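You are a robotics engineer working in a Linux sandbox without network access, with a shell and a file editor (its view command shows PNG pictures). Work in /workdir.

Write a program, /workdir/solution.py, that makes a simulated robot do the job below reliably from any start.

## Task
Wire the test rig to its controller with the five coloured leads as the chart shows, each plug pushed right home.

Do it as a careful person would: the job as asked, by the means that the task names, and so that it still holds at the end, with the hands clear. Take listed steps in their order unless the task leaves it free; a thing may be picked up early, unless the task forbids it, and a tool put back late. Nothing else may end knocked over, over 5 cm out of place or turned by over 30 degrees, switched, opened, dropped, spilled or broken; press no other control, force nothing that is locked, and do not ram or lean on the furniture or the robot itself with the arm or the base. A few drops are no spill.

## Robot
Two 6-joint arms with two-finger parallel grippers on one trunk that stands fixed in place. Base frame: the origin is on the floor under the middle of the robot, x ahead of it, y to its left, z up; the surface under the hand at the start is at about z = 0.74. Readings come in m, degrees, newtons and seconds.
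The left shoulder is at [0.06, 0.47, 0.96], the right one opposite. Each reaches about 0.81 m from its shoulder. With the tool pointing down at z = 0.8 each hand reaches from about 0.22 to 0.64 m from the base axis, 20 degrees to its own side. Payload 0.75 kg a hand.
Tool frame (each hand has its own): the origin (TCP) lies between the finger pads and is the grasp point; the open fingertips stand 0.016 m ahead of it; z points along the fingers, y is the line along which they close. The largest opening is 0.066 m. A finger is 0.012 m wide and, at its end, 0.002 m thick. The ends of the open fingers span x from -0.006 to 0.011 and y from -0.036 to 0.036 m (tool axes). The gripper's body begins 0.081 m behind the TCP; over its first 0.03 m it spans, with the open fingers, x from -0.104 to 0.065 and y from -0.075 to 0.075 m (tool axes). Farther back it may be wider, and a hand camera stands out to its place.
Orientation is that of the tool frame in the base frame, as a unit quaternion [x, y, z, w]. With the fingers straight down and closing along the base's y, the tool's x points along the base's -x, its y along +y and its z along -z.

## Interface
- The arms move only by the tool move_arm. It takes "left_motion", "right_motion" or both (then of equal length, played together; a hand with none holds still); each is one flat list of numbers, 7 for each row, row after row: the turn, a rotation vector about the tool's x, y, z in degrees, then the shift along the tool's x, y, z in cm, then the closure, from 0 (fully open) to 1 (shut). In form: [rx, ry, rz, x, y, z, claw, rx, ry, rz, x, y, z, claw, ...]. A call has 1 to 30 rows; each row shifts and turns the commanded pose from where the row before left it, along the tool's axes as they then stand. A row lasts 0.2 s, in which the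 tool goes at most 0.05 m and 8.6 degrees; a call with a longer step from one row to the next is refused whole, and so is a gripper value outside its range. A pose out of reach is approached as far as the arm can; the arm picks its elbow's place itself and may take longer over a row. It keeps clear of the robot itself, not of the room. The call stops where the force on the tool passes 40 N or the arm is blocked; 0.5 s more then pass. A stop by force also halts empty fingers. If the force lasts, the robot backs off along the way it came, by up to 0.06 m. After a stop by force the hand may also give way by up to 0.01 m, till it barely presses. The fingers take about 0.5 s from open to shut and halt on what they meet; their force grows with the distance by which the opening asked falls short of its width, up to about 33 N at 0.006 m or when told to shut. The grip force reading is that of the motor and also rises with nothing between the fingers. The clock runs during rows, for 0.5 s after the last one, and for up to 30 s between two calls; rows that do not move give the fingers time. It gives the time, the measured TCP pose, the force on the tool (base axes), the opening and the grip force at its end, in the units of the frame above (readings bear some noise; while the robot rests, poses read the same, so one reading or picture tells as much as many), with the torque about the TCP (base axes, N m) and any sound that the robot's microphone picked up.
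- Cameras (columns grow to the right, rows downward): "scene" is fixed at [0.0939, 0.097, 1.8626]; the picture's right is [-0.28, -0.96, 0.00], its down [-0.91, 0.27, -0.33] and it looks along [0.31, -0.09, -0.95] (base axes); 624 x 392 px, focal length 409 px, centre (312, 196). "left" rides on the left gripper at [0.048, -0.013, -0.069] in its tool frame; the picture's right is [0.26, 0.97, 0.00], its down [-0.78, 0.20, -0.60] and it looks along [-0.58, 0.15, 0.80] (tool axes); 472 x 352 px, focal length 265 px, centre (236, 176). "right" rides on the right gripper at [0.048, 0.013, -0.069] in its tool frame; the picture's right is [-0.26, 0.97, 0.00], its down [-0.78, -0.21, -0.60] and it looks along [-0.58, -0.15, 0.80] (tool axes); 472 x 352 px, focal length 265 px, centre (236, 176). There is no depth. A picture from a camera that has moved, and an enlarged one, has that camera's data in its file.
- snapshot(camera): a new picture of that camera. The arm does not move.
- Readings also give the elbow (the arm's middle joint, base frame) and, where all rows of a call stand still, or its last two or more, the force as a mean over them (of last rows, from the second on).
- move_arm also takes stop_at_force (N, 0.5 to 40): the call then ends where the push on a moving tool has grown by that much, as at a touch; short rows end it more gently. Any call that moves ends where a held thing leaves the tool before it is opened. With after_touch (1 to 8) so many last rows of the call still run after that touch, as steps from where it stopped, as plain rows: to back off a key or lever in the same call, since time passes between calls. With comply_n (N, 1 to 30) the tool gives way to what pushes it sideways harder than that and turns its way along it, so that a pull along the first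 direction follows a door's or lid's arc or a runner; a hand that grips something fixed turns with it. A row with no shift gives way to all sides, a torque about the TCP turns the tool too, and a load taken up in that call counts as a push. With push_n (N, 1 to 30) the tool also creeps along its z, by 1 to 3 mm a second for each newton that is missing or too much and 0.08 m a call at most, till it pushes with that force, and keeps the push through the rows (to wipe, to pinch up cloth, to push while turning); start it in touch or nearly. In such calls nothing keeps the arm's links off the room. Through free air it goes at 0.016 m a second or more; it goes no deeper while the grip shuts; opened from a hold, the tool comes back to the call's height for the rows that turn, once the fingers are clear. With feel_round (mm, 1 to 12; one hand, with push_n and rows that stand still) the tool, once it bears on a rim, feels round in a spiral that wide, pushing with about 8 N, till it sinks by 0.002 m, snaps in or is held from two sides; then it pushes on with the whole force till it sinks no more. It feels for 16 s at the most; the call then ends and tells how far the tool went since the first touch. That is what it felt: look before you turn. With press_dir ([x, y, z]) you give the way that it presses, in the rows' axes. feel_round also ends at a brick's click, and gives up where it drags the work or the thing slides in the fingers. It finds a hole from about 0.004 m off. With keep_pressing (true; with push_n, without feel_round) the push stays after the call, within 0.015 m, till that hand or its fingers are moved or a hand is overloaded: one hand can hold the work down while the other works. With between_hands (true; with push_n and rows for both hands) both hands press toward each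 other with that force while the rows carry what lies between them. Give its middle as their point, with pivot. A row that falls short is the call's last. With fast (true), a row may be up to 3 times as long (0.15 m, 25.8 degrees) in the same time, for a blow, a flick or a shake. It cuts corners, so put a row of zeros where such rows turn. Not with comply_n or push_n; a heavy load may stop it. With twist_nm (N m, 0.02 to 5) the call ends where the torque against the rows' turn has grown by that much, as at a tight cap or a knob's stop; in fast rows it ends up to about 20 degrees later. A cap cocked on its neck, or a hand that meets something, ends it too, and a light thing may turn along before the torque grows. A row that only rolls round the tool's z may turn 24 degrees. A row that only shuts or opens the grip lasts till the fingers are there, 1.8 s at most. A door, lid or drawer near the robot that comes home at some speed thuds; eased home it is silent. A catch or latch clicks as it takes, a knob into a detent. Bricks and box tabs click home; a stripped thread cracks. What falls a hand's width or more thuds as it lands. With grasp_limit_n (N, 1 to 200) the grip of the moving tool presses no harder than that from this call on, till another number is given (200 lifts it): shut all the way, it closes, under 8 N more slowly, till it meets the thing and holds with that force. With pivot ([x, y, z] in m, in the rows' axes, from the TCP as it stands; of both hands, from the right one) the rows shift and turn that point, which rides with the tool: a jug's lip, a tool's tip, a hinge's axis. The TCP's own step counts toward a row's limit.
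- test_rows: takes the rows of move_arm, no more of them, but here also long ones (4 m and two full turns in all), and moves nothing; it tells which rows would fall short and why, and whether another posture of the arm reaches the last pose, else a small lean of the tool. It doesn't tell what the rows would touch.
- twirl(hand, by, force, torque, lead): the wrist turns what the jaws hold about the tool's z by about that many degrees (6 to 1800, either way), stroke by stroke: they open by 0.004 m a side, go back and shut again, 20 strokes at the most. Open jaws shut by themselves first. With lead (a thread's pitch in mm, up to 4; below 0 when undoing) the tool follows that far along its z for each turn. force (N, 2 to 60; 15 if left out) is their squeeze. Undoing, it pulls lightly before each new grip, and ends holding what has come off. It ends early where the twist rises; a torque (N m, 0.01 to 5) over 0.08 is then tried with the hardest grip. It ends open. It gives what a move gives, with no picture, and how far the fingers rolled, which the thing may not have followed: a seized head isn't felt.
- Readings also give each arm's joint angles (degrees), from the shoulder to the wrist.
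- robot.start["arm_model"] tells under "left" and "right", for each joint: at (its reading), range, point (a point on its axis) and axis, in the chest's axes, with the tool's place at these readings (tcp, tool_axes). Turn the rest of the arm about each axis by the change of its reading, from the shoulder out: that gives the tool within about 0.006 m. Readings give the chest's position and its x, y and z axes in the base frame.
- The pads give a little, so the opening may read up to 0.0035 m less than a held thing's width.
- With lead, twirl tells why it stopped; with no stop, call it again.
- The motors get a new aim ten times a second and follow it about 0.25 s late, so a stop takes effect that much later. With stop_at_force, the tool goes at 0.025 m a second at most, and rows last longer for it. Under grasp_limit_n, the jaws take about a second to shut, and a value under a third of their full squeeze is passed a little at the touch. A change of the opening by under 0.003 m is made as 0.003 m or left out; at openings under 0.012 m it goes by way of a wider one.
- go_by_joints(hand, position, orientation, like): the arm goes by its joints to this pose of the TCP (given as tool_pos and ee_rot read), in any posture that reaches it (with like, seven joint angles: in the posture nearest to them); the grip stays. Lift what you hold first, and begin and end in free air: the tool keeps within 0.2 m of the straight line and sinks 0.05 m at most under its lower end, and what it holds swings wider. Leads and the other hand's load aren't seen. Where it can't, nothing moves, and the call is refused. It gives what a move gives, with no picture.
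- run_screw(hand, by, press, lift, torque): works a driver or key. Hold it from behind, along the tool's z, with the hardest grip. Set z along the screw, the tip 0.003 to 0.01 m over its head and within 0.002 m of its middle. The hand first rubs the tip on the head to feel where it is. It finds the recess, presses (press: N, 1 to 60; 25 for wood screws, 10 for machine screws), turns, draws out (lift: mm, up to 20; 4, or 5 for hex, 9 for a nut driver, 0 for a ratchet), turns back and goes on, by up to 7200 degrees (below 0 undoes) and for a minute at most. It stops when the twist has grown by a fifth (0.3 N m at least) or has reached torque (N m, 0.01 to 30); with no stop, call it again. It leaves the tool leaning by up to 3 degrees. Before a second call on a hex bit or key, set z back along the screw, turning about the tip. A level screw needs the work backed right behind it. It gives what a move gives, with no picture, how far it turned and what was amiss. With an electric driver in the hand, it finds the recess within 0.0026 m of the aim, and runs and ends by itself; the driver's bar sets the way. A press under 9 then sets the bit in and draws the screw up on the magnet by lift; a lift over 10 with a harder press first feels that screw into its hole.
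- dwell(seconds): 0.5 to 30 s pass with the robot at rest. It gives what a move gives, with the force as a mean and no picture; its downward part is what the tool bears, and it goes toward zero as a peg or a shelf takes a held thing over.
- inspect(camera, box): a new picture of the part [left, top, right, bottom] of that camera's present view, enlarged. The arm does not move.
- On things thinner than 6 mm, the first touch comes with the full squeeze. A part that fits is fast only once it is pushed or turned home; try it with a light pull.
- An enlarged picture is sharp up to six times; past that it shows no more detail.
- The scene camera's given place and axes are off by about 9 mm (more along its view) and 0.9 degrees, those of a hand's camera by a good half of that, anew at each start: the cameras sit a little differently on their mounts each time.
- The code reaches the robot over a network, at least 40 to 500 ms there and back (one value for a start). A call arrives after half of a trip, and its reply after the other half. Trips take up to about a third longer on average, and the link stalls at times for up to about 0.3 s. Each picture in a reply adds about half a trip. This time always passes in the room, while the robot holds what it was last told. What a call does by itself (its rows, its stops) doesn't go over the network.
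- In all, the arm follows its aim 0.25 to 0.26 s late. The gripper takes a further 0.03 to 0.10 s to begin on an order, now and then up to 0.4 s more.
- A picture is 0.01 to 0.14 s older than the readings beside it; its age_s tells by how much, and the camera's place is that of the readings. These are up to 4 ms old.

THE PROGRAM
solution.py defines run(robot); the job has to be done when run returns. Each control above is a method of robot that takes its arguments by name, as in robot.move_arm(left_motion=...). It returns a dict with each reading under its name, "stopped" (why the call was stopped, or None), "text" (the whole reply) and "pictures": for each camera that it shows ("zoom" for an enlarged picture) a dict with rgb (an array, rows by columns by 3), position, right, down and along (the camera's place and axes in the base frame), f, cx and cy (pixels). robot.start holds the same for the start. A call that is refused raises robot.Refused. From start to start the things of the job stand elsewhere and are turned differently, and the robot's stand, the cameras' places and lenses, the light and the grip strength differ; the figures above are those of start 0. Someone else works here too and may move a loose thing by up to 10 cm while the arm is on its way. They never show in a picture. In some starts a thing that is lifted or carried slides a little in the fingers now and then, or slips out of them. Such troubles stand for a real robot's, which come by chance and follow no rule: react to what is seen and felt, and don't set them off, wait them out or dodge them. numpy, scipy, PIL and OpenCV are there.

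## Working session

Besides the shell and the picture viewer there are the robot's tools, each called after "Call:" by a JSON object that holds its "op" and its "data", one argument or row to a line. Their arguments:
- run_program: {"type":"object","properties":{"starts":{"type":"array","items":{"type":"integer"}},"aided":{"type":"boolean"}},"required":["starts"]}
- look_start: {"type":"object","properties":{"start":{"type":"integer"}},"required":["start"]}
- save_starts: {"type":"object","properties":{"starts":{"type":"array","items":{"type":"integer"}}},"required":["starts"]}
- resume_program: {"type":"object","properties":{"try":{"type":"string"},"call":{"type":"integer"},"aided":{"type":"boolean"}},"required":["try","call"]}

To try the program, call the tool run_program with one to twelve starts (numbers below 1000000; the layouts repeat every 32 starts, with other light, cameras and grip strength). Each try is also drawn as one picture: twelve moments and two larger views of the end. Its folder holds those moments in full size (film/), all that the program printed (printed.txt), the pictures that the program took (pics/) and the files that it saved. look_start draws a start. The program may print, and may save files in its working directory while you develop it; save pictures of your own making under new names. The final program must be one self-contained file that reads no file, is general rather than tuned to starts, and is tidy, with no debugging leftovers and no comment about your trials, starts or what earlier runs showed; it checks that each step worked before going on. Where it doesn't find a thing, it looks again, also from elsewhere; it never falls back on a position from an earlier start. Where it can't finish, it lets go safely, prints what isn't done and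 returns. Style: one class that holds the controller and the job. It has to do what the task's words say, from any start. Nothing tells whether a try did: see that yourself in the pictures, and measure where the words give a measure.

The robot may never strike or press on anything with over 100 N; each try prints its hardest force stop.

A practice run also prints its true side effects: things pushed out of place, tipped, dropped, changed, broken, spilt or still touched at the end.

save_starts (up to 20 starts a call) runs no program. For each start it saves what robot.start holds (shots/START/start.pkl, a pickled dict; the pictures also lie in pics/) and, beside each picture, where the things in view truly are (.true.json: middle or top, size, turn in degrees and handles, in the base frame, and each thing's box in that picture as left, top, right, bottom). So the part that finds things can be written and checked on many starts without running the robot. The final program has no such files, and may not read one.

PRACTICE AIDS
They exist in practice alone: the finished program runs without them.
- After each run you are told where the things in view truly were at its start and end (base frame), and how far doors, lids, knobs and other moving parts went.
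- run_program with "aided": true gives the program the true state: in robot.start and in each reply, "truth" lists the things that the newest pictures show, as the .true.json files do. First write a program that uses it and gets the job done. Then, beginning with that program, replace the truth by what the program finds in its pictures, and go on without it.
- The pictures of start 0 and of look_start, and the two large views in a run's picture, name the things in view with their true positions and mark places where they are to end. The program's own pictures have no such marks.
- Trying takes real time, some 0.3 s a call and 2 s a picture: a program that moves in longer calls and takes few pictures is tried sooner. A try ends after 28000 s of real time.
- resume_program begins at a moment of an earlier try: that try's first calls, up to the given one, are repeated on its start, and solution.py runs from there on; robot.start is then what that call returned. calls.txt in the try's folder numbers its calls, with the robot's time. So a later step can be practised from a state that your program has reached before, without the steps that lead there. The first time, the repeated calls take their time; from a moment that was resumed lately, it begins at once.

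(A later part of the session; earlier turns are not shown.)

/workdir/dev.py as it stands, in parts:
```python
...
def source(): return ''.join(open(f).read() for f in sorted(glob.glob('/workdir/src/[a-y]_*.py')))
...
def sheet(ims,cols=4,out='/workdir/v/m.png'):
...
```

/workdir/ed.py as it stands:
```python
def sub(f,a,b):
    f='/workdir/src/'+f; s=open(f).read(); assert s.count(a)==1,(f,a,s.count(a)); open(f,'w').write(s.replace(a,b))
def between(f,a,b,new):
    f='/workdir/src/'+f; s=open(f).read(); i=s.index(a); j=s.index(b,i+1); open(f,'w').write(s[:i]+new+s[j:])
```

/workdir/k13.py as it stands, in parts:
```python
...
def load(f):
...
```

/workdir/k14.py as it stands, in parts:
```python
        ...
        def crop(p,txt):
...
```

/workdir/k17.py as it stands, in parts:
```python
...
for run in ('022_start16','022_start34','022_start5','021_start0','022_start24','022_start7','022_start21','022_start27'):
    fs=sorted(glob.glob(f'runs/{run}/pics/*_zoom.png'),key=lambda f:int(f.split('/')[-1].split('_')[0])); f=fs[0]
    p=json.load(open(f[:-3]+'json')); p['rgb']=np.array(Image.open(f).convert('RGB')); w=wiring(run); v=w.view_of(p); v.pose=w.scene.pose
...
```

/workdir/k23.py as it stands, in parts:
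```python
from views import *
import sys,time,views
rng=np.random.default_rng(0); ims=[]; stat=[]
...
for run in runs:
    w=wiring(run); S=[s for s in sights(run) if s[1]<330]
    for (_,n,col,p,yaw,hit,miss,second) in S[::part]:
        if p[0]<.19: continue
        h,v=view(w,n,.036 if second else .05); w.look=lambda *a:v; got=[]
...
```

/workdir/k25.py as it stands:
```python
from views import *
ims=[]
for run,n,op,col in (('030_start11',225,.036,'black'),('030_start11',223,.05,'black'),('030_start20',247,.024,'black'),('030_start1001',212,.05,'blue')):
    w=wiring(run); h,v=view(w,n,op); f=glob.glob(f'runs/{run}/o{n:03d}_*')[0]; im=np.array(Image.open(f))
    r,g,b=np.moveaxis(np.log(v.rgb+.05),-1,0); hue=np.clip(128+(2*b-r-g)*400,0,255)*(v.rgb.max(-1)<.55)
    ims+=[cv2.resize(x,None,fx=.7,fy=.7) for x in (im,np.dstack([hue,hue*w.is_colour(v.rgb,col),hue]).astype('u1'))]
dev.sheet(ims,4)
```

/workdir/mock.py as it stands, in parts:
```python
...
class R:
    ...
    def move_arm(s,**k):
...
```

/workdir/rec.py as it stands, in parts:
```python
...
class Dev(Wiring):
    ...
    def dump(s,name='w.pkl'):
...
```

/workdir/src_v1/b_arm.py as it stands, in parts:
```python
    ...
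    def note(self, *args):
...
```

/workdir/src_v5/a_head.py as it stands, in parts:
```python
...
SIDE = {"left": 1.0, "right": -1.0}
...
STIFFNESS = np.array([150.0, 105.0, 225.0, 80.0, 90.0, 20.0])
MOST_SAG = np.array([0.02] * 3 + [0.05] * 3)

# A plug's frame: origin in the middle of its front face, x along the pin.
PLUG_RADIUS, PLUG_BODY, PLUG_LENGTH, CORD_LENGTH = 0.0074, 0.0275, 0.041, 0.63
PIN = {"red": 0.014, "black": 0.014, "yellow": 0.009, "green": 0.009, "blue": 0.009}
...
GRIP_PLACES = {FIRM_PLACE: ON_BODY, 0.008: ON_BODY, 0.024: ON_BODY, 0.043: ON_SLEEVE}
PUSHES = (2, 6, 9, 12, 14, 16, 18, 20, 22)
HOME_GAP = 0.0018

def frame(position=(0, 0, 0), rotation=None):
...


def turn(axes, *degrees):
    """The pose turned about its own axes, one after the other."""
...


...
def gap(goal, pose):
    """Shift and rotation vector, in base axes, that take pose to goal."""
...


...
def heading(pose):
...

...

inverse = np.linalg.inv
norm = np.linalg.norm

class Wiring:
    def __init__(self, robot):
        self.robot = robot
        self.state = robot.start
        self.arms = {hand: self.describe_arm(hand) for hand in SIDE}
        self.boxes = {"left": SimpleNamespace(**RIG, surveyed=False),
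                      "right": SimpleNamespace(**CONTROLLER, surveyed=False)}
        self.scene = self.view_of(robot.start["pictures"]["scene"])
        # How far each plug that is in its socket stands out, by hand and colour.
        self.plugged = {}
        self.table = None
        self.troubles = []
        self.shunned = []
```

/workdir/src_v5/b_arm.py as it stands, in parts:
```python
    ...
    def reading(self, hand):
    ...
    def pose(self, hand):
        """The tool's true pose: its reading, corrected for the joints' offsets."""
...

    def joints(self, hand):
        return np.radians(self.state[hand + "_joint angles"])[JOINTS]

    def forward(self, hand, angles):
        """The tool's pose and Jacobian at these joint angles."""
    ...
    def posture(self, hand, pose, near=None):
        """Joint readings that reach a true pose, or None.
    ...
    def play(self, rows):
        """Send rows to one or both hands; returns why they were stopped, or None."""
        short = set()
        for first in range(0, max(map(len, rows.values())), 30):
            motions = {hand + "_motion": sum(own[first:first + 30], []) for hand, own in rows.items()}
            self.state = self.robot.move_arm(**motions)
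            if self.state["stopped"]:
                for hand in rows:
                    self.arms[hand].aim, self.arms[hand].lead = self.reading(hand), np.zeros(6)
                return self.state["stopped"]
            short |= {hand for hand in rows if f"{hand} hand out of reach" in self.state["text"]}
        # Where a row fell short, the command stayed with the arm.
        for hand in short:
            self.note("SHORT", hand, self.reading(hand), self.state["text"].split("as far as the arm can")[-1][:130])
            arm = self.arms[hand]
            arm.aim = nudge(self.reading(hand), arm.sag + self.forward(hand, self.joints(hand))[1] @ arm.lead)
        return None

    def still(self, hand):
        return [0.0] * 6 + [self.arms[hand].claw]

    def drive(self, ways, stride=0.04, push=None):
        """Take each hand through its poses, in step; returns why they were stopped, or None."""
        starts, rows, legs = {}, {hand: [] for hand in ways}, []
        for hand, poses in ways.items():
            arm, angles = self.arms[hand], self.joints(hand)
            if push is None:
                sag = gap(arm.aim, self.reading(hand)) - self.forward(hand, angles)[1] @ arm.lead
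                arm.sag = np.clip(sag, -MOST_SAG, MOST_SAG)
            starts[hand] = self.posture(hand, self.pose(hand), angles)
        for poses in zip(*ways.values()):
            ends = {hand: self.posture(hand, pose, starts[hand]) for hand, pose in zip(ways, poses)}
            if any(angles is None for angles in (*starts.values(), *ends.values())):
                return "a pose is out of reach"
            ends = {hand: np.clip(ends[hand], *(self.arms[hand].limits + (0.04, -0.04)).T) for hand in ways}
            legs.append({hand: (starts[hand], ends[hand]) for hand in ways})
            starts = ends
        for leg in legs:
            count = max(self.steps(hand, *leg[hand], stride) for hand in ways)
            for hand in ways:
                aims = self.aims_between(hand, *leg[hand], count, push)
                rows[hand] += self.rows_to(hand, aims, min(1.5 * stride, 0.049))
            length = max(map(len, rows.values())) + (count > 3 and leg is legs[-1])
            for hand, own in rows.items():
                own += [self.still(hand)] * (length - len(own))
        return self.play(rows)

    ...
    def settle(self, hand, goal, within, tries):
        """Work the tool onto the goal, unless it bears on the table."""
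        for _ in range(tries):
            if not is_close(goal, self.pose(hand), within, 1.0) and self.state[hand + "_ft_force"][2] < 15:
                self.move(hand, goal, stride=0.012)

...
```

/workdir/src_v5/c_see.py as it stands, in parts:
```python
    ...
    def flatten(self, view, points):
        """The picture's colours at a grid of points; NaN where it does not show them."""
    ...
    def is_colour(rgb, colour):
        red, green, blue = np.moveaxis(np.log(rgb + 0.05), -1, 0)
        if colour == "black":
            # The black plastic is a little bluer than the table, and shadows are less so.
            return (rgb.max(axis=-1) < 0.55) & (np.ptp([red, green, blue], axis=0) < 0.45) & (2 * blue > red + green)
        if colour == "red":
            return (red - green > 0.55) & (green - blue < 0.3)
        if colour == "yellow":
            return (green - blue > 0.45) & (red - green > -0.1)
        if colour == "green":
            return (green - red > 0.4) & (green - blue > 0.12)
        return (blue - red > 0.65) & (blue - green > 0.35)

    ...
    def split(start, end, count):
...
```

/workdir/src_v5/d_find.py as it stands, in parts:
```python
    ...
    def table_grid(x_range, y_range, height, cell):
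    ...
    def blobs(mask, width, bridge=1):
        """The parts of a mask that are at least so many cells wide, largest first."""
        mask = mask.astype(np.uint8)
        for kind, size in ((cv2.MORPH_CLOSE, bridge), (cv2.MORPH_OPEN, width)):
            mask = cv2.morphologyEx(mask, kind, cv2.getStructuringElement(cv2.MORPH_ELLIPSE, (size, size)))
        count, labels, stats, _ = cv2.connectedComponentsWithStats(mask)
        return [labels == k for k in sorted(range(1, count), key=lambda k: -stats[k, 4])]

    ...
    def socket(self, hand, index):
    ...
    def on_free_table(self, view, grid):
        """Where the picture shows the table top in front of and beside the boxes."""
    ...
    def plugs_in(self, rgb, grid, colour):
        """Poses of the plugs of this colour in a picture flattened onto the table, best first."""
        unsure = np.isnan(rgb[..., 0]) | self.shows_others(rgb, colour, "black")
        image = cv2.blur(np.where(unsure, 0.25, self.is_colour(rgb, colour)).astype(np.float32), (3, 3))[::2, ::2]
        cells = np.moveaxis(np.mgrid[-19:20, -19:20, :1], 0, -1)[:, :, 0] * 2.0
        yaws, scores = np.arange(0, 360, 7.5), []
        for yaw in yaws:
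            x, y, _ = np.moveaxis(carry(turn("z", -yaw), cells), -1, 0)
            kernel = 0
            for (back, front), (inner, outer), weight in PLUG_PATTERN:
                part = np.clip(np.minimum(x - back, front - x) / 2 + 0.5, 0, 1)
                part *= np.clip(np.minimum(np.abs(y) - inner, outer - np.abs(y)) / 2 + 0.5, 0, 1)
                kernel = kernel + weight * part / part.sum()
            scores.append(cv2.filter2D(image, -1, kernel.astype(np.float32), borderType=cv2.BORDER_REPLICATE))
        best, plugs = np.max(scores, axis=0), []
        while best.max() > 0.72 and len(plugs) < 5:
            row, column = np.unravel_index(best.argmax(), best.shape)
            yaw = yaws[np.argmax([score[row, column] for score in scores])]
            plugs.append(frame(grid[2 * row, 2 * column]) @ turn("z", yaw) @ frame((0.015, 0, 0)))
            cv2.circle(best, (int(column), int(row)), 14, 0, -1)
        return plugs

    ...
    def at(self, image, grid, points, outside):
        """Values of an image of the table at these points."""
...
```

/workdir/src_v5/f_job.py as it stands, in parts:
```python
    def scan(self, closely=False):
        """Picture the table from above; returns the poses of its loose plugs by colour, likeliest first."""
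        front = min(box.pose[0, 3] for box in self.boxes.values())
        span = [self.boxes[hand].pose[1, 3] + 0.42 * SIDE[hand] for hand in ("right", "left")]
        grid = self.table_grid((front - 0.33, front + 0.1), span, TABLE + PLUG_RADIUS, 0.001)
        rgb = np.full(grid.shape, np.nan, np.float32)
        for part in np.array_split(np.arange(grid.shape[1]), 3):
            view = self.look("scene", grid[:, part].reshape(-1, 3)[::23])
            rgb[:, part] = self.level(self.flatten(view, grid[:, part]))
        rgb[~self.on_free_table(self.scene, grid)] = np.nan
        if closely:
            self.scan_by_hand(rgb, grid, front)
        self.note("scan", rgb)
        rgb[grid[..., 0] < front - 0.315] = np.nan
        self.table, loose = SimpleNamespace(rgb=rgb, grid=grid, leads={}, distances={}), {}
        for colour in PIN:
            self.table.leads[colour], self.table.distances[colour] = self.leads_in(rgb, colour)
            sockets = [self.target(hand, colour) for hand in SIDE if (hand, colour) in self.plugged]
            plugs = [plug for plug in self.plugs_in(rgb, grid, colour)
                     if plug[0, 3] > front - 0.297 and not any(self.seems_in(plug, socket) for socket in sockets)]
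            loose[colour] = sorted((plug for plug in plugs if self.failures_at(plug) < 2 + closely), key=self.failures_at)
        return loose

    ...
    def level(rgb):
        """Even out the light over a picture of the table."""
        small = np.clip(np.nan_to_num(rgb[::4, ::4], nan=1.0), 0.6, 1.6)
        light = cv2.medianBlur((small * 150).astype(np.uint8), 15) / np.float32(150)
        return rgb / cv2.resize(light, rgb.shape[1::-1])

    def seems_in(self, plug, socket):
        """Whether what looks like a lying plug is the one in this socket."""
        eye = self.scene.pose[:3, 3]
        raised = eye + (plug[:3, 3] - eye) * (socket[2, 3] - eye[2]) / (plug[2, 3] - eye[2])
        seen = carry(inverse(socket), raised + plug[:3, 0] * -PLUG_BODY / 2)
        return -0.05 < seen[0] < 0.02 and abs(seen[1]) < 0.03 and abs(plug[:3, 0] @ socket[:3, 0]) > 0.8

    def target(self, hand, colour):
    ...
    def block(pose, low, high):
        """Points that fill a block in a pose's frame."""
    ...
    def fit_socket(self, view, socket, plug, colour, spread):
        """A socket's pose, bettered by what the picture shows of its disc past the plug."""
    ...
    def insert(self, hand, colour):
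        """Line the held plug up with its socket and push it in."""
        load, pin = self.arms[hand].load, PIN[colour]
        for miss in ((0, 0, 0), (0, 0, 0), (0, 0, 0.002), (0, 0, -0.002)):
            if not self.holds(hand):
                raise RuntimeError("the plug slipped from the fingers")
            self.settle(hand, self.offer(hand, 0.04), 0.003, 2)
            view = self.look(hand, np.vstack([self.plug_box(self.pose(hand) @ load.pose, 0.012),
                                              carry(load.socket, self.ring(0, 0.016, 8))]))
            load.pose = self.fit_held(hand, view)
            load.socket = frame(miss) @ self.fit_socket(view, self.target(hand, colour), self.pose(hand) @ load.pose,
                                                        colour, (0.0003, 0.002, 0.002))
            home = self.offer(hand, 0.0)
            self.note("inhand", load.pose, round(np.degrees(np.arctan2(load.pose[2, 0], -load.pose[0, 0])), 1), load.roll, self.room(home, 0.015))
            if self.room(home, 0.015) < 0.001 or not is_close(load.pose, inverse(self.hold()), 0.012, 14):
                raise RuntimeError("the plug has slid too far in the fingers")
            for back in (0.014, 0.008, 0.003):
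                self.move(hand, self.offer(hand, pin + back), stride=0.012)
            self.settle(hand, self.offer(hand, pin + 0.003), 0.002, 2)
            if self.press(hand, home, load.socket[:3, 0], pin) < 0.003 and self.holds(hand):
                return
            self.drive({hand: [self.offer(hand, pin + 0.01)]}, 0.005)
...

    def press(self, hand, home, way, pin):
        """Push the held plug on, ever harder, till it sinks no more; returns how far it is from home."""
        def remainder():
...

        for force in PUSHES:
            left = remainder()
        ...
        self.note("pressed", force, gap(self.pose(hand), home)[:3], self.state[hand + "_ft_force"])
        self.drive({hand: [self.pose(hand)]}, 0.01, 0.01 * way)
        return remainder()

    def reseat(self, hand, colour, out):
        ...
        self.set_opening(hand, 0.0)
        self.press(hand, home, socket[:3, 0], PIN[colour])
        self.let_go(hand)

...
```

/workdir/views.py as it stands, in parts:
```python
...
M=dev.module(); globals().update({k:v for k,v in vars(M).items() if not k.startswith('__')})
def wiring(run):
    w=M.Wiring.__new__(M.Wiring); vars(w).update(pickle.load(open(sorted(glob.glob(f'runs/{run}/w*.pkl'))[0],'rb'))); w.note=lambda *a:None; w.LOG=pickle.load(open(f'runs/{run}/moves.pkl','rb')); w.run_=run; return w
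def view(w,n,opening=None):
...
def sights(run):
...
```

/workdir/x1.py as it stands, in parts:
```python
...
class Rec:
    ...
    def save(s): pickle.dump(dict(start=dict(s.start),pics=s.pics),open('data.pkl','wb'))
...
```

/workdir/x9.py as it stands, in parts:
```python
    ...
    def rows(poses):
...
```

View /workdir/v/m.png

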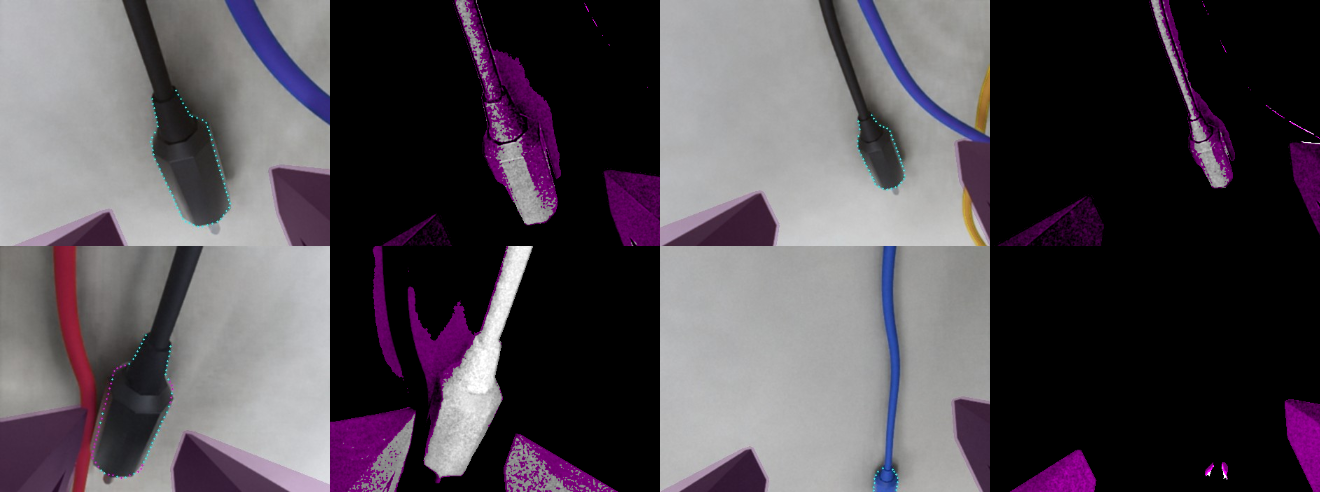

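```bash
cd /workdir && cat > /tmp/e.py <<'EOF'
from ed import *
between('b_arm.py','        short = set()\n','    def still','''        for first in range(0, max(map(len, rows.values())), 30):
            motions = {hand + "_motion": sum(own[first:first + 30], []) for hand, own in rows.items()}
            self.state = self.robot.move_arm(**motions)
            if self.state["stopped"]:
                for hand in rows:
                    self.drop_aim(hand)
                return self.state["stopped"]
        return None

    def drop_aim(self, hand):
        """Take the commanded pose to be the measured one."""
        arm = self.arms[hand]
        arm.aim, arm.lead, arm.sag = self.reading(hand), np.zeros(6), np.zeros(6)

    def gauge_sag(self, hand):
        """See how far the arm rests off its command."""
        arm = self.arms[hand]
        sag = gap(arm.aim, self.reading(hand)) - self.forward(hand, self.joints(hand))[1] @ arm.lead
        arm.sag = np.clip(sag, -MOST_SAG, MOST_SAG)
        # Only a load could hold it farther off, so without one the robot has cut the command short.
        if np.any(arm.sag != sag) and norm(self.force(hand)) < MOST_FRICTION:
            self.note("RESYNC", hand, sag, self.force(hand) / 1000)
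            self.drop_aim(hand)

''')
between('b_arm.py','            arm, angles = self.arms[hand], self.joints(hand)\n            if push is None','        for poses in zip','''            if push is None:
                self.gauge_sag(hand)
            starts[hand] = self.posture(hand, self.pose(hand), self.joints(hand))
''')
sub('b_arm.py','''        for hand, poses in ways.items():
            if push is None:''','''        for hand in ways:
            if push is None:''')
sub('b_arm.py','self.state[hand + "_ft_force"][2] < 15','self.force(hand)[2] < 15')
sub('a_head.py','''    def joints(self, hand):''','''    def force(self, hand):
        return np.array(self.state[hand + "_ft_force"])

    def joints(self, hand):''')
sub('a_head.py','''MOST_SAG = np.array([0.02] * 3 + [0.05] * 3)
''','''MOST_SAG = np.array([0.02] * 3 + [0.05] * 3)
# The most that the joints' friction alone shows as a force, in newtons.
MOST_FRICTION = 19.0
''')
sub('a_head.py','''PUSHES = (2, 6, 9, 12, 14, 16, 18, 20, 22)
''','''# The steps, in newtons, by which a plug is pushed home, and those for one that has resisted.
PUSHES, FIRM_PUSHES = (2, 6, 9, 12, 14, 16, 18, 20, 22), (2, 6, 9, 12, 30)
''')
sub('f_job.py','''        for miss in ((0, 0, 0), (0, 0, 0), (0, 0, 0.002), (0, 0, -0.002)):
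''','''        for up, pushes in ((0, PUSHES), (0, FIRM_PUSHES), (0.002, FIRM_PUSHES), (-0.002, FIRM_PUSHES)):
''')
sub('f_job.py','''            load.socket = frame(miss) @ self.fit_socket(view, self.target(hand, colour), self.pose(hand) @ load.pose,
                                                        colour, (0.0003, 0.002, 0.002))
''','''            load.socket = frame((0, 0, up)) @ self.fit_socket(
                view, self.target(hand, colour), self.pose(hand) @ load.pose, colour, (0.0003, 0.002, 0.002))
''')
sub('f_job.py','load.socket[:3, 0], pin) < 0.003','load.socket[:3, 0], pin, pushes) < 0.003')
sub('f_job.py','def press(self, hand, home, way, pin):','def press(self, hand, home, way, pin, pushes):')
sub('f_job.py','for force in PUSHES:','for force in pushes:')
sub('f_job.py','socket[:3, 0], PIN[colour])','socket[:3, 0], PIN[colour], FIRM_PUSHES)')
sub('f_job.py','''        self.drive({hand: [self.pose(hand)]}, 0.01, 0.01 * way)
        return remainder()
''','''        self.ease_off(hand, way)
        return remainder()

    def ease_off(self, hand, way):
        """Take the push off the tool, unless the robot has done so itself at an overload."""
        self.play({hand: [self.still(hand)]})
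        if self.force(hand) @ way < -8:
            self.drive({hand: [self.pose(hand)]}, 0.01, 0.01 * way)
        else:
            self.note("RELAXED", hand, self.force(hand) / 1000)
            self.drop_aim(hand)
''')
sub('c_see.py','''            return (rgb.max(axis=-1) < 0.55) & (np.ptp([red, green, blue], axis=0) < 0.45) & (2 * blue > red + green)
''','''            level, grey = rgb.max(axis=-1), np.ptp([red, green, blue], axis=0) < 0.45
            return grey & (level < 0.55) & (2 * blue - red - green > np.minimum(level - 0.33, 0))
''')
between('f_job.py','''        """Even out the light over a picture of the table."""''','    def seems_in','''        """Even out the light over a picture of the table, and blank what the robot's dark bulk hides of it."""
        small = np.clip(np.nan_to_num(rgb[::4, ::4], nan=1.0), 0.6, 1.6)
        light = cv2.medianBlur((small * 150).astype(np.uint8), 15) / np.float32(150)
        dark = (rgb.max(axis=-1) < 0.55).astype(np.uint8)
        bulk = cv2.dilate(cv2.erode(dark, disc(25)), disc(31))
        return np.where(bulk[..., None], np.nan, rgb / cv2.resize(light, rgb.shape[1::-1]))

''')
sub('a_head.py','''inverse = np.linalg.inv
''','''def disc(width):
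    return cv2.getStructuringElement(cv2.MORPH_ELLIPSE, (width, width))


inverse = np.linalg.inv
''')
sub('d_find.py','cv2.getStructuringElement(cv2.MORPH_ELLIPSE, (size, size))','disc(size)')
EOF
PYTHONPATH=. python3 /tmp/e.py; grep -n "disc\b" src/*.py | grep -v '"""' | head -20; grep -n "def drive" -A12 src/b_arm.py; python3 k25.py
```

```text
src/d_find.py:81:        shifts = [disc - centre for disc in discs for centre in centres if norm(disc - centre) < 2 * spread]
src/d_find.py:85:        for disc in discs:
src/d_find.py:86:            rim = carry(prior, self.ring(0, DISC_RADIUS, 24) + disc)
src/f_job.py:334:            # The socket's disc may have the plug's own colour.
142:    def drive(self, ways, stride=0.04, push=None):
143-        """Take each hand through its poses, in step; returns why they were stopped, or None."""
144-        starts, rows, legs = {}, {hand: [] for hand in ways}, []
145-        for hand in ways:
146-            if push is None:
147-                self.gauge_sag(hand)
148-            starts[hand] = self.posture(hand, self.pose(hand), self.joints(hand))
149-        for poses in zip(*ways.values()):
150-            ends = {hand: self.posture(hand, pose, starts[hand]) for hand, pose in zip(ways, poses)}
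151-            if any(angles is None for angles in (*starts.values(), *ends.values())):
152-                return "a pose is out of reach"
153-            ends = {hand: np.clip(ends[hand], *(self.arms[hand].limits + (0.04, -0.04)).T) for hand in ways}
154-            legs.append({hand: (starts[hand], ends[hand]) for hand in ways})Traceback (most recent call last):
  File "/tmp/e.py", line 35, in <module>
    sub('a_head.py','''    def joints(self, hand):''','''    def force(self, hand):
    ~~~^^^^^^^^^^^^^^^^^^^^^^^^^^^^^^^^^^^^^^^^^^^^^^^^^^^^^^^^^^^^^^^^^^^^^^^^^^^^
            return np.array(self.state[hand + "_ft_force"])
            ^^^^^^^^^^^^^^^^^^^^^^^^^^^^^^^^^^^^^^^^^^^^^^^
    
    
        def joints(self, hand):''')
        ^^^^^^^^^^^^^^^^^^^^^^^^^^^
  File "/workdir/ed.py", line 2, in sub
    f='/workdir/src/'+f; s=open(f).read(); assert s.count(a)==1,(f,a,s.count(a)); open(f,'w').write(s.replace(a,b))
                                                  ^^^^^^^^^^^^^
AssertionError: ('/workdir/src/a_head.py', '    def joints(self, hand):', 0)
```

View /workdir/v/m.png

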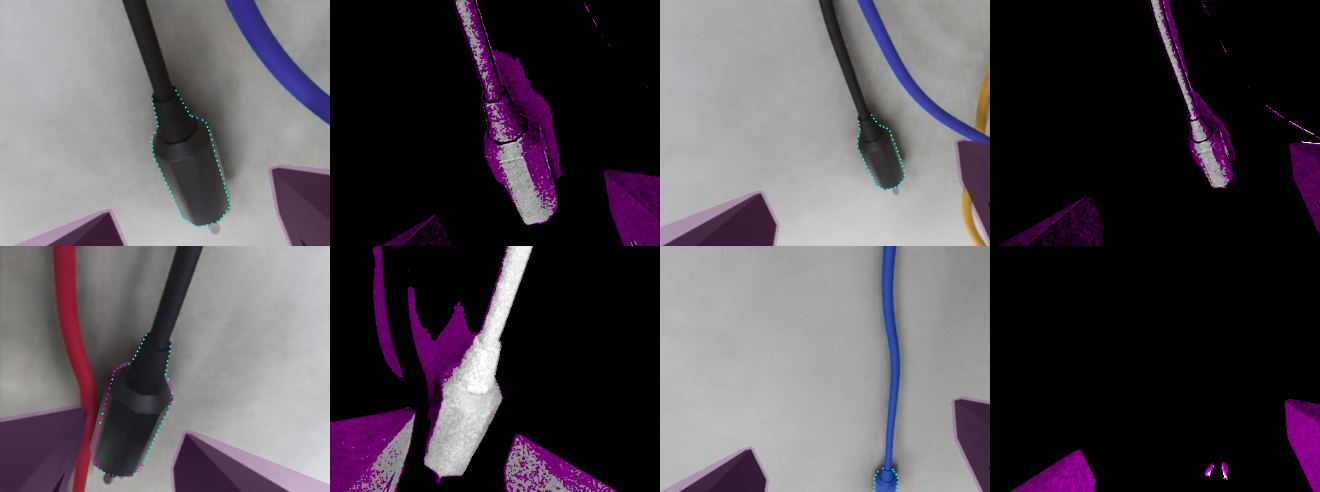

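```bash
cd /workdir && python3 - <<'EOF'
s=open('/tmp/e.py').read()
i=s.index("sub('a_head.py','''    def joints")
s="from ed import *\n"+s[i:].replace("sub('a_head.py','''    def joints","sub('b_arm.py','''    def joints").replace('disc(25)','round_brush(25)').replace('disc(31)','round_brush(31)').replace('def disc(','def round_brush(').replace("'disc(size)'","'round_brush(size)'")
open('/tmp/e2.py','w').write(s)
EOF
PYTHONPATH=. python3 /tmp/e2.py; python3 k25.py; cat > k26.py <<'EOF'
from views import *
import sys
class Rb:
    def __init__(s,fs): s.fs=fs
    def inspect(s,camera,box):
        f=s.fs.pop(0); p=json.load(open(f[:-3]+'json')); p['rgb']=np.array(Image.open(f).convert('RGB')); return {'pictures':{'zoom':p}}
ims=[]
for run in sys.argv[1:]:
  for wf in sorted(glob.glob(f'runs/{run}/w*.pkl'),key=lambda f:int(f.split('/w')[-1][:-4]))[:5]:
    n=int(wf.split('/w')[-1][:-4]); w=M.Wiring.__new__(M.Wiring); vars(w).update(pickle.load(open(wf,'rb'))); w.state={}
    calls=[int(l.split()[0]) for l in open(f'runs/{run}/calls.txt') if 'inspect' in l]
    fs=sorted(glob.glob(f'runs/{run}/pics/*_zoom.png'),key=lambda f:int(f.split('/')[-1].split('_')[0]))
    w.robot=Rb([fs[calls.index(n+k)] for k in (1,2,3)]); w.note=lambda t,a:ims.append(np.clip(np.nan_to_num(a[::-1,::-1])*170,0,255).astype('u1'))
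    r=w.scan(); need={c:2-sum((h,c) in w.plugged for h in SIDE) for c in PIN}
    odd={c:[(*np.round(1000*p[:2,3]).astype(int).tolist(),round(heading(p))) for p in v] for c,v in r.items() if len(v)!=need[c]}
    if odd: print(run,n,odd)
dev.sheet([cv2.resize(i,None,fx=.7,fy=.7) for i in ims[:2]],1,'v/m2.png')
EOF
python3 k26.py 030_start1038 030_start1022 030_start1019 030_start1001 030_start11 030_start4 030_start20 030_start22 030_start23 030_start25 030_start26 030_start29 2>&1 | cut -c1-220
```

```text
030_start1038 27 {'red': [(465, -295, -83)], 'black': [], 'green': [(321, 330, 90)], 'blue': [(437, 284, 82)]}
030_start1038 87 {'red': [(463, -282, -60)], 'black': [], 'green': [(321, 330, 90)], 'blue': [(437, 284, 82)]}
030_start1038 95 {'red': [(463, -282, -60)], 'black': [], 'green': [(321, 330, 90)], 'blue': [(437, 284, 82)]}
030_start1038 100 {'red': [(463, -282, -60)], 'black': [], 'green': [(321, 326, 90)], 'blue': [(437, 284, 82)]}
030_start1038 160 {'red': [(463, -282, -60)], 'green': [(321, 330, 90)], 'blue': [(437, 284, 82)]}
030_start1001 97 {'green': [(403, 546, 90)]}
```

View /workdir/v/m.png

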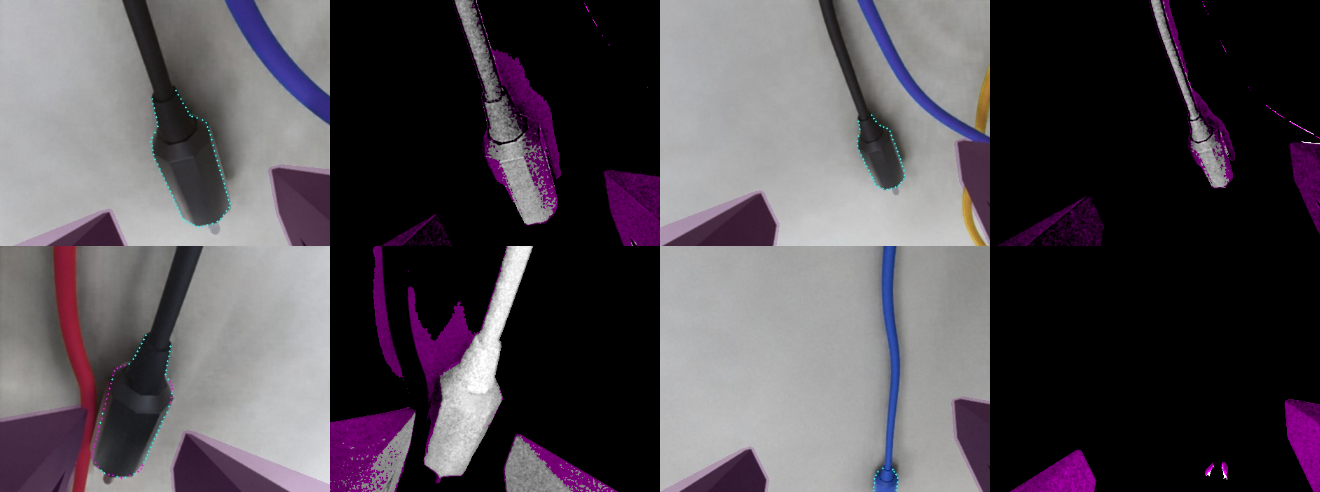

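View /workdir/v/m2.png

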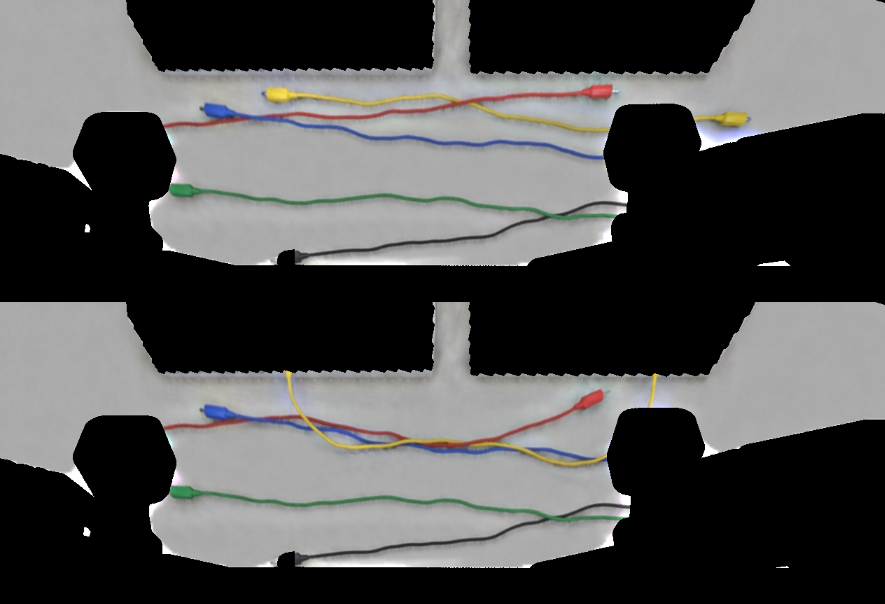

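```bash
cd /workdir && python3 - <<'EOF'
from ed import *
sub('f_job.py','''        dark = (rgb.max(axis=-1) < 0.55).astype(np.uint8)
        bulk = cv2.dilate(cv2.erode(dark, round_brush(25)), round_brush(31))
''','''        bulk = cv2.erode((rgb.max(axis=-1) < 0.55).astype(np.uint8), np.ones((27, 27)))
''')
sub('a_head.py','''def round_brush(width):
    return cv2.getStructuringElement(cv2.MORPH_ELLIPSE, (width, width))


''','')
sub('d_find.py','round_brush(size)','cv2.getStructuringElement(cv2.MORPH_ELLIPSE, (size, size))')
EOF
python3 k26.py 030_start1038 030_start1022 030_start1019 030_start1001 030_start11 030_start4 030_start20 030_start22 030_start23 030_start25 030_start26 030_start29 2>&1 | cut -c1-220;  python3 k26.py $(ls runs | grep 026_) 2>&1 | cut -c1-220
```

```text
030_start1038 27 {'red': [(465, -295, -83)], 'black': [(223, 178, 98), (213, 293, -105), (221, -232, 105), (203, -176, -90), (205, 216, 90)], 'green': [(321, 332, 90)], 'blue': [(437, 284, 82)]}
030_start1038 87 {'red': [(463, -282, -60)], 'black': [(223, 176, 98), (211, 293, -105), (219, -236, 105), (203, -180, -90), (427, -314, 98)], 'green': [(321, 332, 90)], 'blue': [(437, 284, 82)]}
030_start1038 95 {'red': [(463, -282, -60)], 'black': [(223, 176, 98), (213, 297, -105), (221, -226, 105), (203, -176, -90), (429, -306, 98)], 'green': [(321, 332, 90)], 'blue': [(437, 284, 82)]}
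030_start1038 100 {'red': [(463, -282, -60)], 'black': [(223, 176, 98), (209, 289, -105), (225, -230, 105), (203, -178, -90), (337, 488, 60)], 'green': [(321, 328, 90)], 'blue': [(437, 284, 82)]}
030_start1038 160 {'red': [(463, -282, -60)], 'black': [(211, 295, -105), (203, -180, -90), (219, -240, 105), (427, -314, 98), (205, 220, 90)], 'green': [(321, 332, 90)], 'blue': [(437, 284, 82)]}
030_start1001 97 {'green': [(403, 546, 90)]}
```

```bash
cd /workdir && python3 - <<'EOF'
from ed import *
between('f_job.py','''        """Even out the light over''','    def seems_in','''        """Even out the light over a picture of the table."""
        small = np.clip(np.nan_to_num(rgb[::4, ::4], nan=1.0), 0.6, 1.6)
        light = cv2.medianBlur((small * 150).astype(np.uint8), 15) / np.float32(150)
        return rgb / cv2.resize(light, rgb.shape[1::-1])

''')
sub('f_job.py','''        rgb[~self.on_free_table(self.scene, grid)] = np.nan
''','''        # Whatever is dark and wider than a plug is the robot, seen in front of the table.
        dark = ((rgb.max(axis=-1) < 0.8) & (grid[..., 0] > front - 0.275)).astype(np.uint8)
        robot = cv2.dilate(cv2.erode(dark, np.ones((29, 29))), np.ones((49, 49))) > 0
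        rgb[robot | ~self.on_free_table(self.scene, grid)] = np.nan
''')
EOF
python3 k26.py 030_start1038 030_start1022 030_start1019 030_start1001 030_start11 030_start4 030_start20 030_start22 030_start23 030_start25 030_start26 030_start29 2>&1 | cut -c1-220;  python3 k26.py $(ls runs | grep 02[26]_) 2>&1 | cut -c1-220
```

```text
030_start1038 27 {'red': [(465, -295, -83)], 'black': [(223, 178, 98)], 'green': [(321, 328, 90)], 'blue': [(437, 284, 82)]}
030_start1038 87 {'red': [(463, -282, -60)], 'black': [(223, 178, 98)], 'green': [(321, 326, 90)], 'blue': [(437, 284, 82)]}
030_start1038 95 {'red': [(463, -282, -60)], 'black': [(223, 178, 98)], 'green': [(321, 328, 90)], 'blue': [(437, 284, 82)]}
030_start1038 100 {'red': [(463, -282, -60)], 'black': [(223, 178, 98)], 'green': [], 'blue': [(437, 284, 82)]}
030_start1038 160 {'red': [(463, -282, -60)], 'green': [(321, 328, 90)], 'blue': [(437, 284, 82)]}
030_start1001 97 {'green': [(403, 546, 90)]}
022_start12 250 {'blue': [(439, -206, 7)]}
022_start12 282 {'blue': [(439, -206, 7)]}
022_start34 235 {'black': [(235, 281, 90)]}
022_start34 268 {'black': [(343, 277, 82)]}
022_start41 120 {'black': [(348, 320, 82)]}
022_start41 229 {'black': [(350, 320, 82)], 'green': [(396, 544, 90)]}
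022_start41 312 {'black': [(348, 320, 82)], 'green': [(396, 532, 90)]}
022_start41 366 {'green': [(396, 532, 90)]}
026_start19 21 {'black': [(237, -381, -75)]}
026_start19 266 {'black': [(241, 290, 98)]}
```

```bash
cd /workdir && grep "loose" runs/026_start19/log.txt | grep -o "^ \[[0-9]*\] loose [A-Za-z]*\|'black': \[[^]]*\]" | tr '\n' ' '; python3 k26.py 026_start19 >/dev/null; python3 -c "
from PIL import Image
im=Image.open('v/m2.png'); im.crop((0,0,im.width,im.height//2)).save('v/m2.png')"
```

```text
 [24] loose False  [83] loose False 'black': [(237, -381, -75)]  [139] loose False  [197] loose False  [269] loose False  [300] loose True 'black': [(233, 304, 98)]  [333] loose False 'black': [(213, -316, -98)] 
```

View /workdir/v/m2.png

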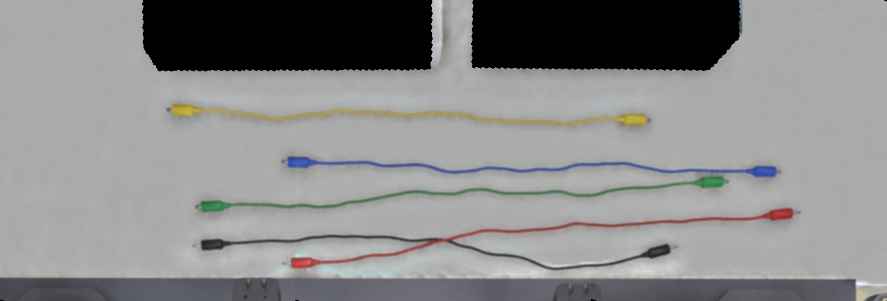

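```bash
cd /workdir && cat > k27.py <<'EOF'
from views import *
import sys
src=open('k26.py').read(); exec(src[src.index('class Rb'):src.index('ims=[]')])
def st(rgb):
    rgb=rgb[~np.isnan(rgb[:,0])]; r,g,b=np.log(rgb+.05).T; return rgb.max(-1),2*b-r-g
for run in [r[5:] for r in sorted(glob.glob('runs/02[26]_*')+glob.glob('runs/030_*'))]:
    wf=sorted(glob.glob(f'runs/{run}/w*.pkl'),key=lambda f:int(f.split('/w')[-1][:-4]))[0]
    n=int(wf.split('/w')[-1][:-4]); w=M.Wiring.__new__(M.Wiring); vars(w).update(pickle.load(open(wf,'rb'))); w.state={}
    calls=[int(l.split()[0]) for l in open(f'runs/{run}/calls.txt') if 'inspect' in l]
    fs=sorted(glob.glob(f'runs/{run}/pics/*_zoom.png'),key=lambda f:int(f.split('/')[-1].split('_')[0]))
    w.robot=Rb([fs[calls.index(n+k)] for k in (1,2,3)]); w.note=lambda *a:None
    old=M.Wiring.is_colour
    w.is_colour=lambda rgb,c:(rgb.max(-1)<.55)&(np.ptp(np.log(rgb+.05),axis=-1)<.45) if c=='black' else old(rgb,c)
    P=w.scan()['black']; o=[]
    for p in P[:2]:
        L,H=st(w.at(w.table.rgb,w.table.grid,w.block(p,(-.025,-.004,0),(-.003,.004,0)),np.nan)); o+=[np.median(L),np.median(H)]
    w=wiring(run); s=[]
    for (_,n,col,p,yaw,hit,miss,second) in [x for x in sights(run) if x[2]=='black' and x[5]>35 and x[7]][:2]:
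        h,v=view(w,n,.036); pl=frame(p)@turn('z',yaw)
        L,H=st(w.flatten(v,w.block(pl,(-.025,-.004,0),(-.003,.004,0)))); L2,H2=st(w.flatten(v,np.vstack([w.block(pl,(-.04,y,-.007),(0,y+.008,-.007)) for y in(-.02,.012)]))); k=(L2<.55)&(np.abs(H2)<.4)
        s+=[np.median(L),np.median(H),*((np.percentile(L2[k],20),np.median(H2[k])) if k.sum()>8 else (0,0))]
    print(run[:3]+run[9:],len(P),' '.join(f'{x:.2f}' for x in o),'|',' '.join(f'{x:.2f}' for x in s))
EOF
python3 k27.py
```

```text
02212 2 0.35 0.23 0.42 0.19 | 0.28 0.19 0.33 0.27 0.30 0.22 0.00 0.00
02216 2 0.36 0.21 0.45 0.20 | 0.29 0.19 0.31 0.25 0.28 0.21 0.00 0.00
02217 2 0.30 0.21 0.36 0.20 | 0.24 0.19 0.00 0.00 0.31 0.15 0.00 0.00
02221 2 0.37 0.19 0.40 0.20 | 0.28 0.17 0.30 0.25 0.30 0.22 0.00 0.00
02224 2 0.31 0.17 0.40 0.18 | 0.26 0.18 0.43 0.06 0.35 0.20 0.30 0.08
02227 2 0.34 0.19 0.27 0.23 | 0.24 0.21 0.00 0.00 0.32 0.22 0.00 0.00
02228 2 0.37 0.19 0.33 0.23 | 0.26 0.17 0.29 0.18 0.30 0.19 0.30 0.20
02234 3 0.31 0.19 0.48 0.18 | 0.24 0.16 0.29 0.24 0.27 0.17 0.51 -0.09
02241 2 0.34 0.10 0.28 0.13 | 0.24 0.15 0.00 0.00 0.39 0.15 0.00 0.00
0225 2 0.34 0.18 0.31 0.20 | 0.30 0.22 0.00 0.00 0.36 0.17 0.00 0.00
0227 2 0.29 0.19 0.35 0.19 | 0.27 0.22 0.00 0.00 0.35 0.20 0.00 0.00
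0228 2 0.31 0.16 0.35 0.16 | 0.30 0.19 0.00 0.00 0.38 0.16 0.00 0.00
02610 2 0.34 0.22 0.32 0.23 | 0.29 0.22 0.00 0.00 0.36 0.21 0.00 0.00
02611 2 0.28 0.14 0.32 0.12 | 0.26 0.16 0.00 0.00 0.26 0.16 0.00 0.00
02613 2 0.29 0.20 0.37 0.18 | 0.24 0.19 0.31 0.18 0.33 0.26 0.00 0.00
02615 2 0.37 0.17 0.32 0.16 | 0.28 0.18 0.32 0.14 0.30 0.14 0.00 0.00
02618 2 0.37 0.17 0.28 0.17 | 0.24 0.22 0.00 0.00 0.32 0.16 0.00 0.00
02619 2 0.34 0.17 0.31 0.14 | 0.24 0.17 0.35 0.13 0.35 0.19 0.28 -0.04
02630 2 0.36 0.22 0.38 0.20 | 0.25 0.16 0.00 0.00 0.27 0.20 0.00 0.00
02631 2 0.37 0.18 0.29 0.21 | 0.24 0.19 0.00 0.00 0.25 0.17 0.26 0.03
0264 2 0.36 0.25 0.33 0.21 | 0.27 0.18 0.27 0.18 0.32 0.19 0.00 0.00
02644 2 0.38 0.20 0.37 0.22 | 0.28 0.23 0.32 0.27 0.29 0.22 0.00 0.00
02648 2 0.34 0.18 0.41 0.17 | 0.28 0.20 0.30 0.28 0.31 0.23 0.00 0.00
0266 2 0.30 0.21 0.36 0.21 | 0.30 0.25 0.00 0.00 0.35 0.16 0.00 0.00
0301001 2 0.36 0.22 0.29 0.25 | 0.29 0.25 0.00 0.00 0.36 0.19 0.00 0.00
0301019 2 0.36 0.19 0.32 0.21 | 0.28 0.21 0.00 0.00 0.36 0.19 0.00 0.00
0301022 2 0.31 0.27 0.41 0.24 | 0.27 0.19 0.37 0.22 0.27 0.20 0.00 0.00
0301038 1 0.45 0.20 | 0.27 0.16 0.00 0.00 0.33 0.16 0.00 0.00
03011 2 0.28 0.13 0.31 0.12 | 0.26 0.16 0.00 0.00 0.31 0.06 0.00 0.00
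03020 2 0.34 0.19 0.38 0.19 | 0.24 0.20 0.00 0.00 0.28 0.22 0.00 0.00
03022 2 0.25 0.21 0.37 0.21 | 0.19 0.14 0.00 0.00 0.36 0.20 0.00 0.00
03023 2 0.35 0.18 0.30 0.21 | 0.29 0.21 0.00 0.00 0.31 0.17 0.00 0.00
03025 2 0.34 0.17 0.28 0.16 | 0.23 0.15 0.00 0.00 0.33 0.17 0.00 0.00
03026 2 0.36 0.21 0.37 0.21 | 0.23 0.22 0.00 0.00 0.33 0.20 0.00 0.00
03029 2 0.36 0.20 0.26 0.21 | 0.28 0.20 0.00 0.00 0.36 0.18 0.00 0.00
0304 2 0.36 0.21 0.37 0.23 | 0.27 0.19 0.29 0.18 0.31 0.20 0.00 0.00
```

```bash
cd /workdir && cat > k28.py <<'EOF'
from views import *
import sys,os
src=open('k26.py').read(); exec(src[src.index('class Rb'):src.index('ims=[]')])
if not os.path.exists('scans.pkl'):
  D=[]
  for run in [r[5:] for r in sorted(glob.glob('runs/02[26]_*')+glob.glob('runs/030_*'))]:
    for wf in sorted(glob.glob(f'runs/{run}/w*.pkl'),key=lambda f:int(f.split('/w')[-1][:-4]))[:4:3]:
        n=int(wf.split('/w')[-1][:-4]); w=M.Wiring.__new__(M.Wiring); vars(w).update(pickle.load(open(wf,'rb'))); w.state={}
        calls=[int(l.split()[0]) for l in open(f'runs/{run}/calls.txt') if 'inspect' in l]
        fs=sorted(glob.glob(f'runs/{run}/pics/*_zoom.png'),key=lambda f:int(f.split('/')[-1].split('_')[0]))
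        w.robot=Rb([fs[calls.index(n+k)] for k in (1,2,3)]); w.note=lambda *a:None; w.scan()
        D.append((run,n,w.table.rgb.astype('f2'),w.table.grid[0,0],2-sum((h,'black') in w.plugged for h in SIDE)))
  pickle.dump(D,open('scans.pkl','wb'))
D=pickle.load(open('scans.pkl','rb'))
code=dev.source().replace('while best.max() > 0.72 and len(plugs) < 5:','self.sc=[]\n        while best.max() > 0.3 and len(plugs) < 5:').replace('            yaw = yaws[np.argmax','            self.sc.append(best.max())\n            yaw = yaws[np.argmax')
N={}; exec(code,N); W=N['Wiring']; old=W.is_colour
def var(top,thr,blur=0):
    def f(rgb,c):
        if c!='black': return old(rgb,c)
        r,g,b=np.moveaxis(np.log(rgb+.05),-1,0); L=rgb.max(-1); H=2*b-r-g
        return (np.ptp([r,g,b],axis=0)<.45)&(L<top)&(H>thr(L))
    return f
V={'now':var(.55,lambda L:np.minimum(L-.33,0)),'plain':var(.55,lambda L:-9),'plain.65':var(.65,lambda L:-9),'h-.05 .65':var(.65,lambda L:np.minimum(L-.33,0)-.05),'slope.68':var(.68,lambda L:.5*(L-.6)),'h0 .7':var(.7,lambda L:np.minimum(L-.4,0))}
for name in sys.argv[1:] or V:
    T,Fa=[],[]
    for run,n,rgb,o,need in D:
        if '1038' in run: continue
        rgb=rgb.astype('f4'); w=W.__new__(W); w.is_colour=V[name]
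        grid=w.table_grid((0,rgb.shape[0]/1000-1e-6),(0,rgb.shape[1]/1000-1e-6),0,.001)+o
        P=w.plugs_in(rgb,grid,'black'); s=[x for x,p in zip(w.sc,P) if p[0,3]>o[0]+.033]+[0]*3
        if need==2: T.append((round(float(s[1]),2),run[:3]+run[9:],n)); Fa.append(s[2])
    print(name,len(T),np.percentile([t[0] for t in T],[10,25,50]).round(2),sorted(T)[:5],'false',np.sort(Fa)[-4:].round(2))
EOF
python3 k28.py now plain plain.65 > /tmp/a.txt; (python3 k28.py 'h-.05 .65' >/tmp/b.txt &  python3 k28.py slope.68 'h0 .7' >> /tmp/a.txt; wait); cat /tmp/a.txt /tmp/b.txt
```

```text
now 66 [0.87 0.98 1.05] [(0.0, '02619', 21), (0.47, '02241', 312), (0.65, '02234', 235), (0.78, '02234', 21), (0.78, '02619', 194)] false [0.57 0.58 0.6  0.61]
plain 66 [1.04 1.16 1.19] [(0.91, '02234', 235), (0.95, '02234', 21), (0.97, '02216', 252), (1.0, '02216', 23), (1.03, '02212', 250)] false [0.68 0.68 0.74 0.76]
plain.65 66 [1.17 1.19 1.21] [(1.09, '02234', 235), (1.12, '0301022', 203), (1.13, '0301022', 25), (1.15, '02216', 252), (1.16, '02216', 23)] false [0.74 0.74 0.82 0.82]
slope.68 66 [1.12 1.19 1.21] [(0.64, '02241', 312), (1.03, '02619', 194), (1.05, '02619', 21), (1.07, '02241', 25), (1.1, '03011', 208)] false [0.65 0.67 0.68 0.69]
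h0 .7 66 [1.   1.1  1.16] [(0.52, '02241', 312), (0.92, '02619', 21), (0.92, '02619', 194), (0.94, '02241', 25), (0.97, '03011', 21)] false [0.65 0.67 0.69 0.69]
h-.05 .65 66 [1.01 1.13 1.18] [(0.63, '02241', 312), (0.93, '02619', 21), (0.94, '02241', 25), (0.95, '02234', 235), (0.95, '02619', 194)] false [0.64 0.66 0.66 0.67]
```

```bash
cd /workdir && sed -i 's/        if p\[0\]<.19: continue/        if p[0]<.19 or (os.environ.get("ONLY") and col!=os.environ["ONLY"]): continue/; s/^import sys,time,views/import sys,time,views,os/; s/if s\[1\]<330\]/if s[1]<int(os.environ.get("UPTO",330))]/' k23.py
R1=$(ls runs | grep -E "^02[12]_" | grep -v "021_start2$" | tr '\n' ',' | sed 's/,$//'); R2=$(ls runs | grep -E "^0(26|30)_" | tr '\n' ',' | sed 's/,$//')
export ONLY=black UPTO=480
(python3 k23.py 1,1,1 $R1 1 v/a1.png >/tmp/a.txt & python3 k23.py 1,1,1 $R2 1 v/a2.png > /tmp/b.txt; wait); cat /tmp/a.txt /tmp/b.txt
python3 - <<'EOF'
from ed import *
sub('c_see.py','return grey & (level < 0.55) & (2 * blue - red - green > np.minimum(level - 0.33, 0))','return grey & (level < 0.68) & (2 * blue - red - green > (level - 0.6) / 2)')
EOF
(python3 k23.py 1,1,1 $R1 1 v/b1.png >/tmp/a.txt & python3 k23.py 1,1,1 $R2 1 v/b2.png > /tmp/b.txt; wait); cat /tmp/a.txt /tmp/b.txt
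```

```text
black 111 z [745.9 747.3 750.1] hit [0.21 0.73 0.89] moved [ 0.4  3.1 99.2] fail 8 filled [0.   0.93 1.  ]
15
black 144 z [745.4 747.1 749.4] hit [0.02 0.77 0.91] moved [0.2 1.  7. ] fail 2 filled [0.   0.91 1.  ]
8
black 111 z [745.7 747.3 752.4] hit [0.21 0.73 0.89] moved [ 0.4  3.4 18.4] fail 8 filled [0.08 1.   1.  ]
17
black 144 z [745.4 747.1 749.5] hit [0.02 0.76 0.92] moved [ 0.3  1.2 34.7] fail 4 filled [0. 1. 1.]
10
```

```bash
cd /workdir && python3 -c "
import numpy as np
from PIL import Image
I=[np.array(Image.open(f'v/{n}.png')) for n in ('a2','b2','a1','b1')]
Image.fromarray(np.vstack([np.pad(i,((0,8),(0,0),(0,0)),constant_values=255) for i in I])).resize((1088,int(sum(len(i)+8 for i in I)*.8))).save('v/m.png')"
```

```text
(no output)
```

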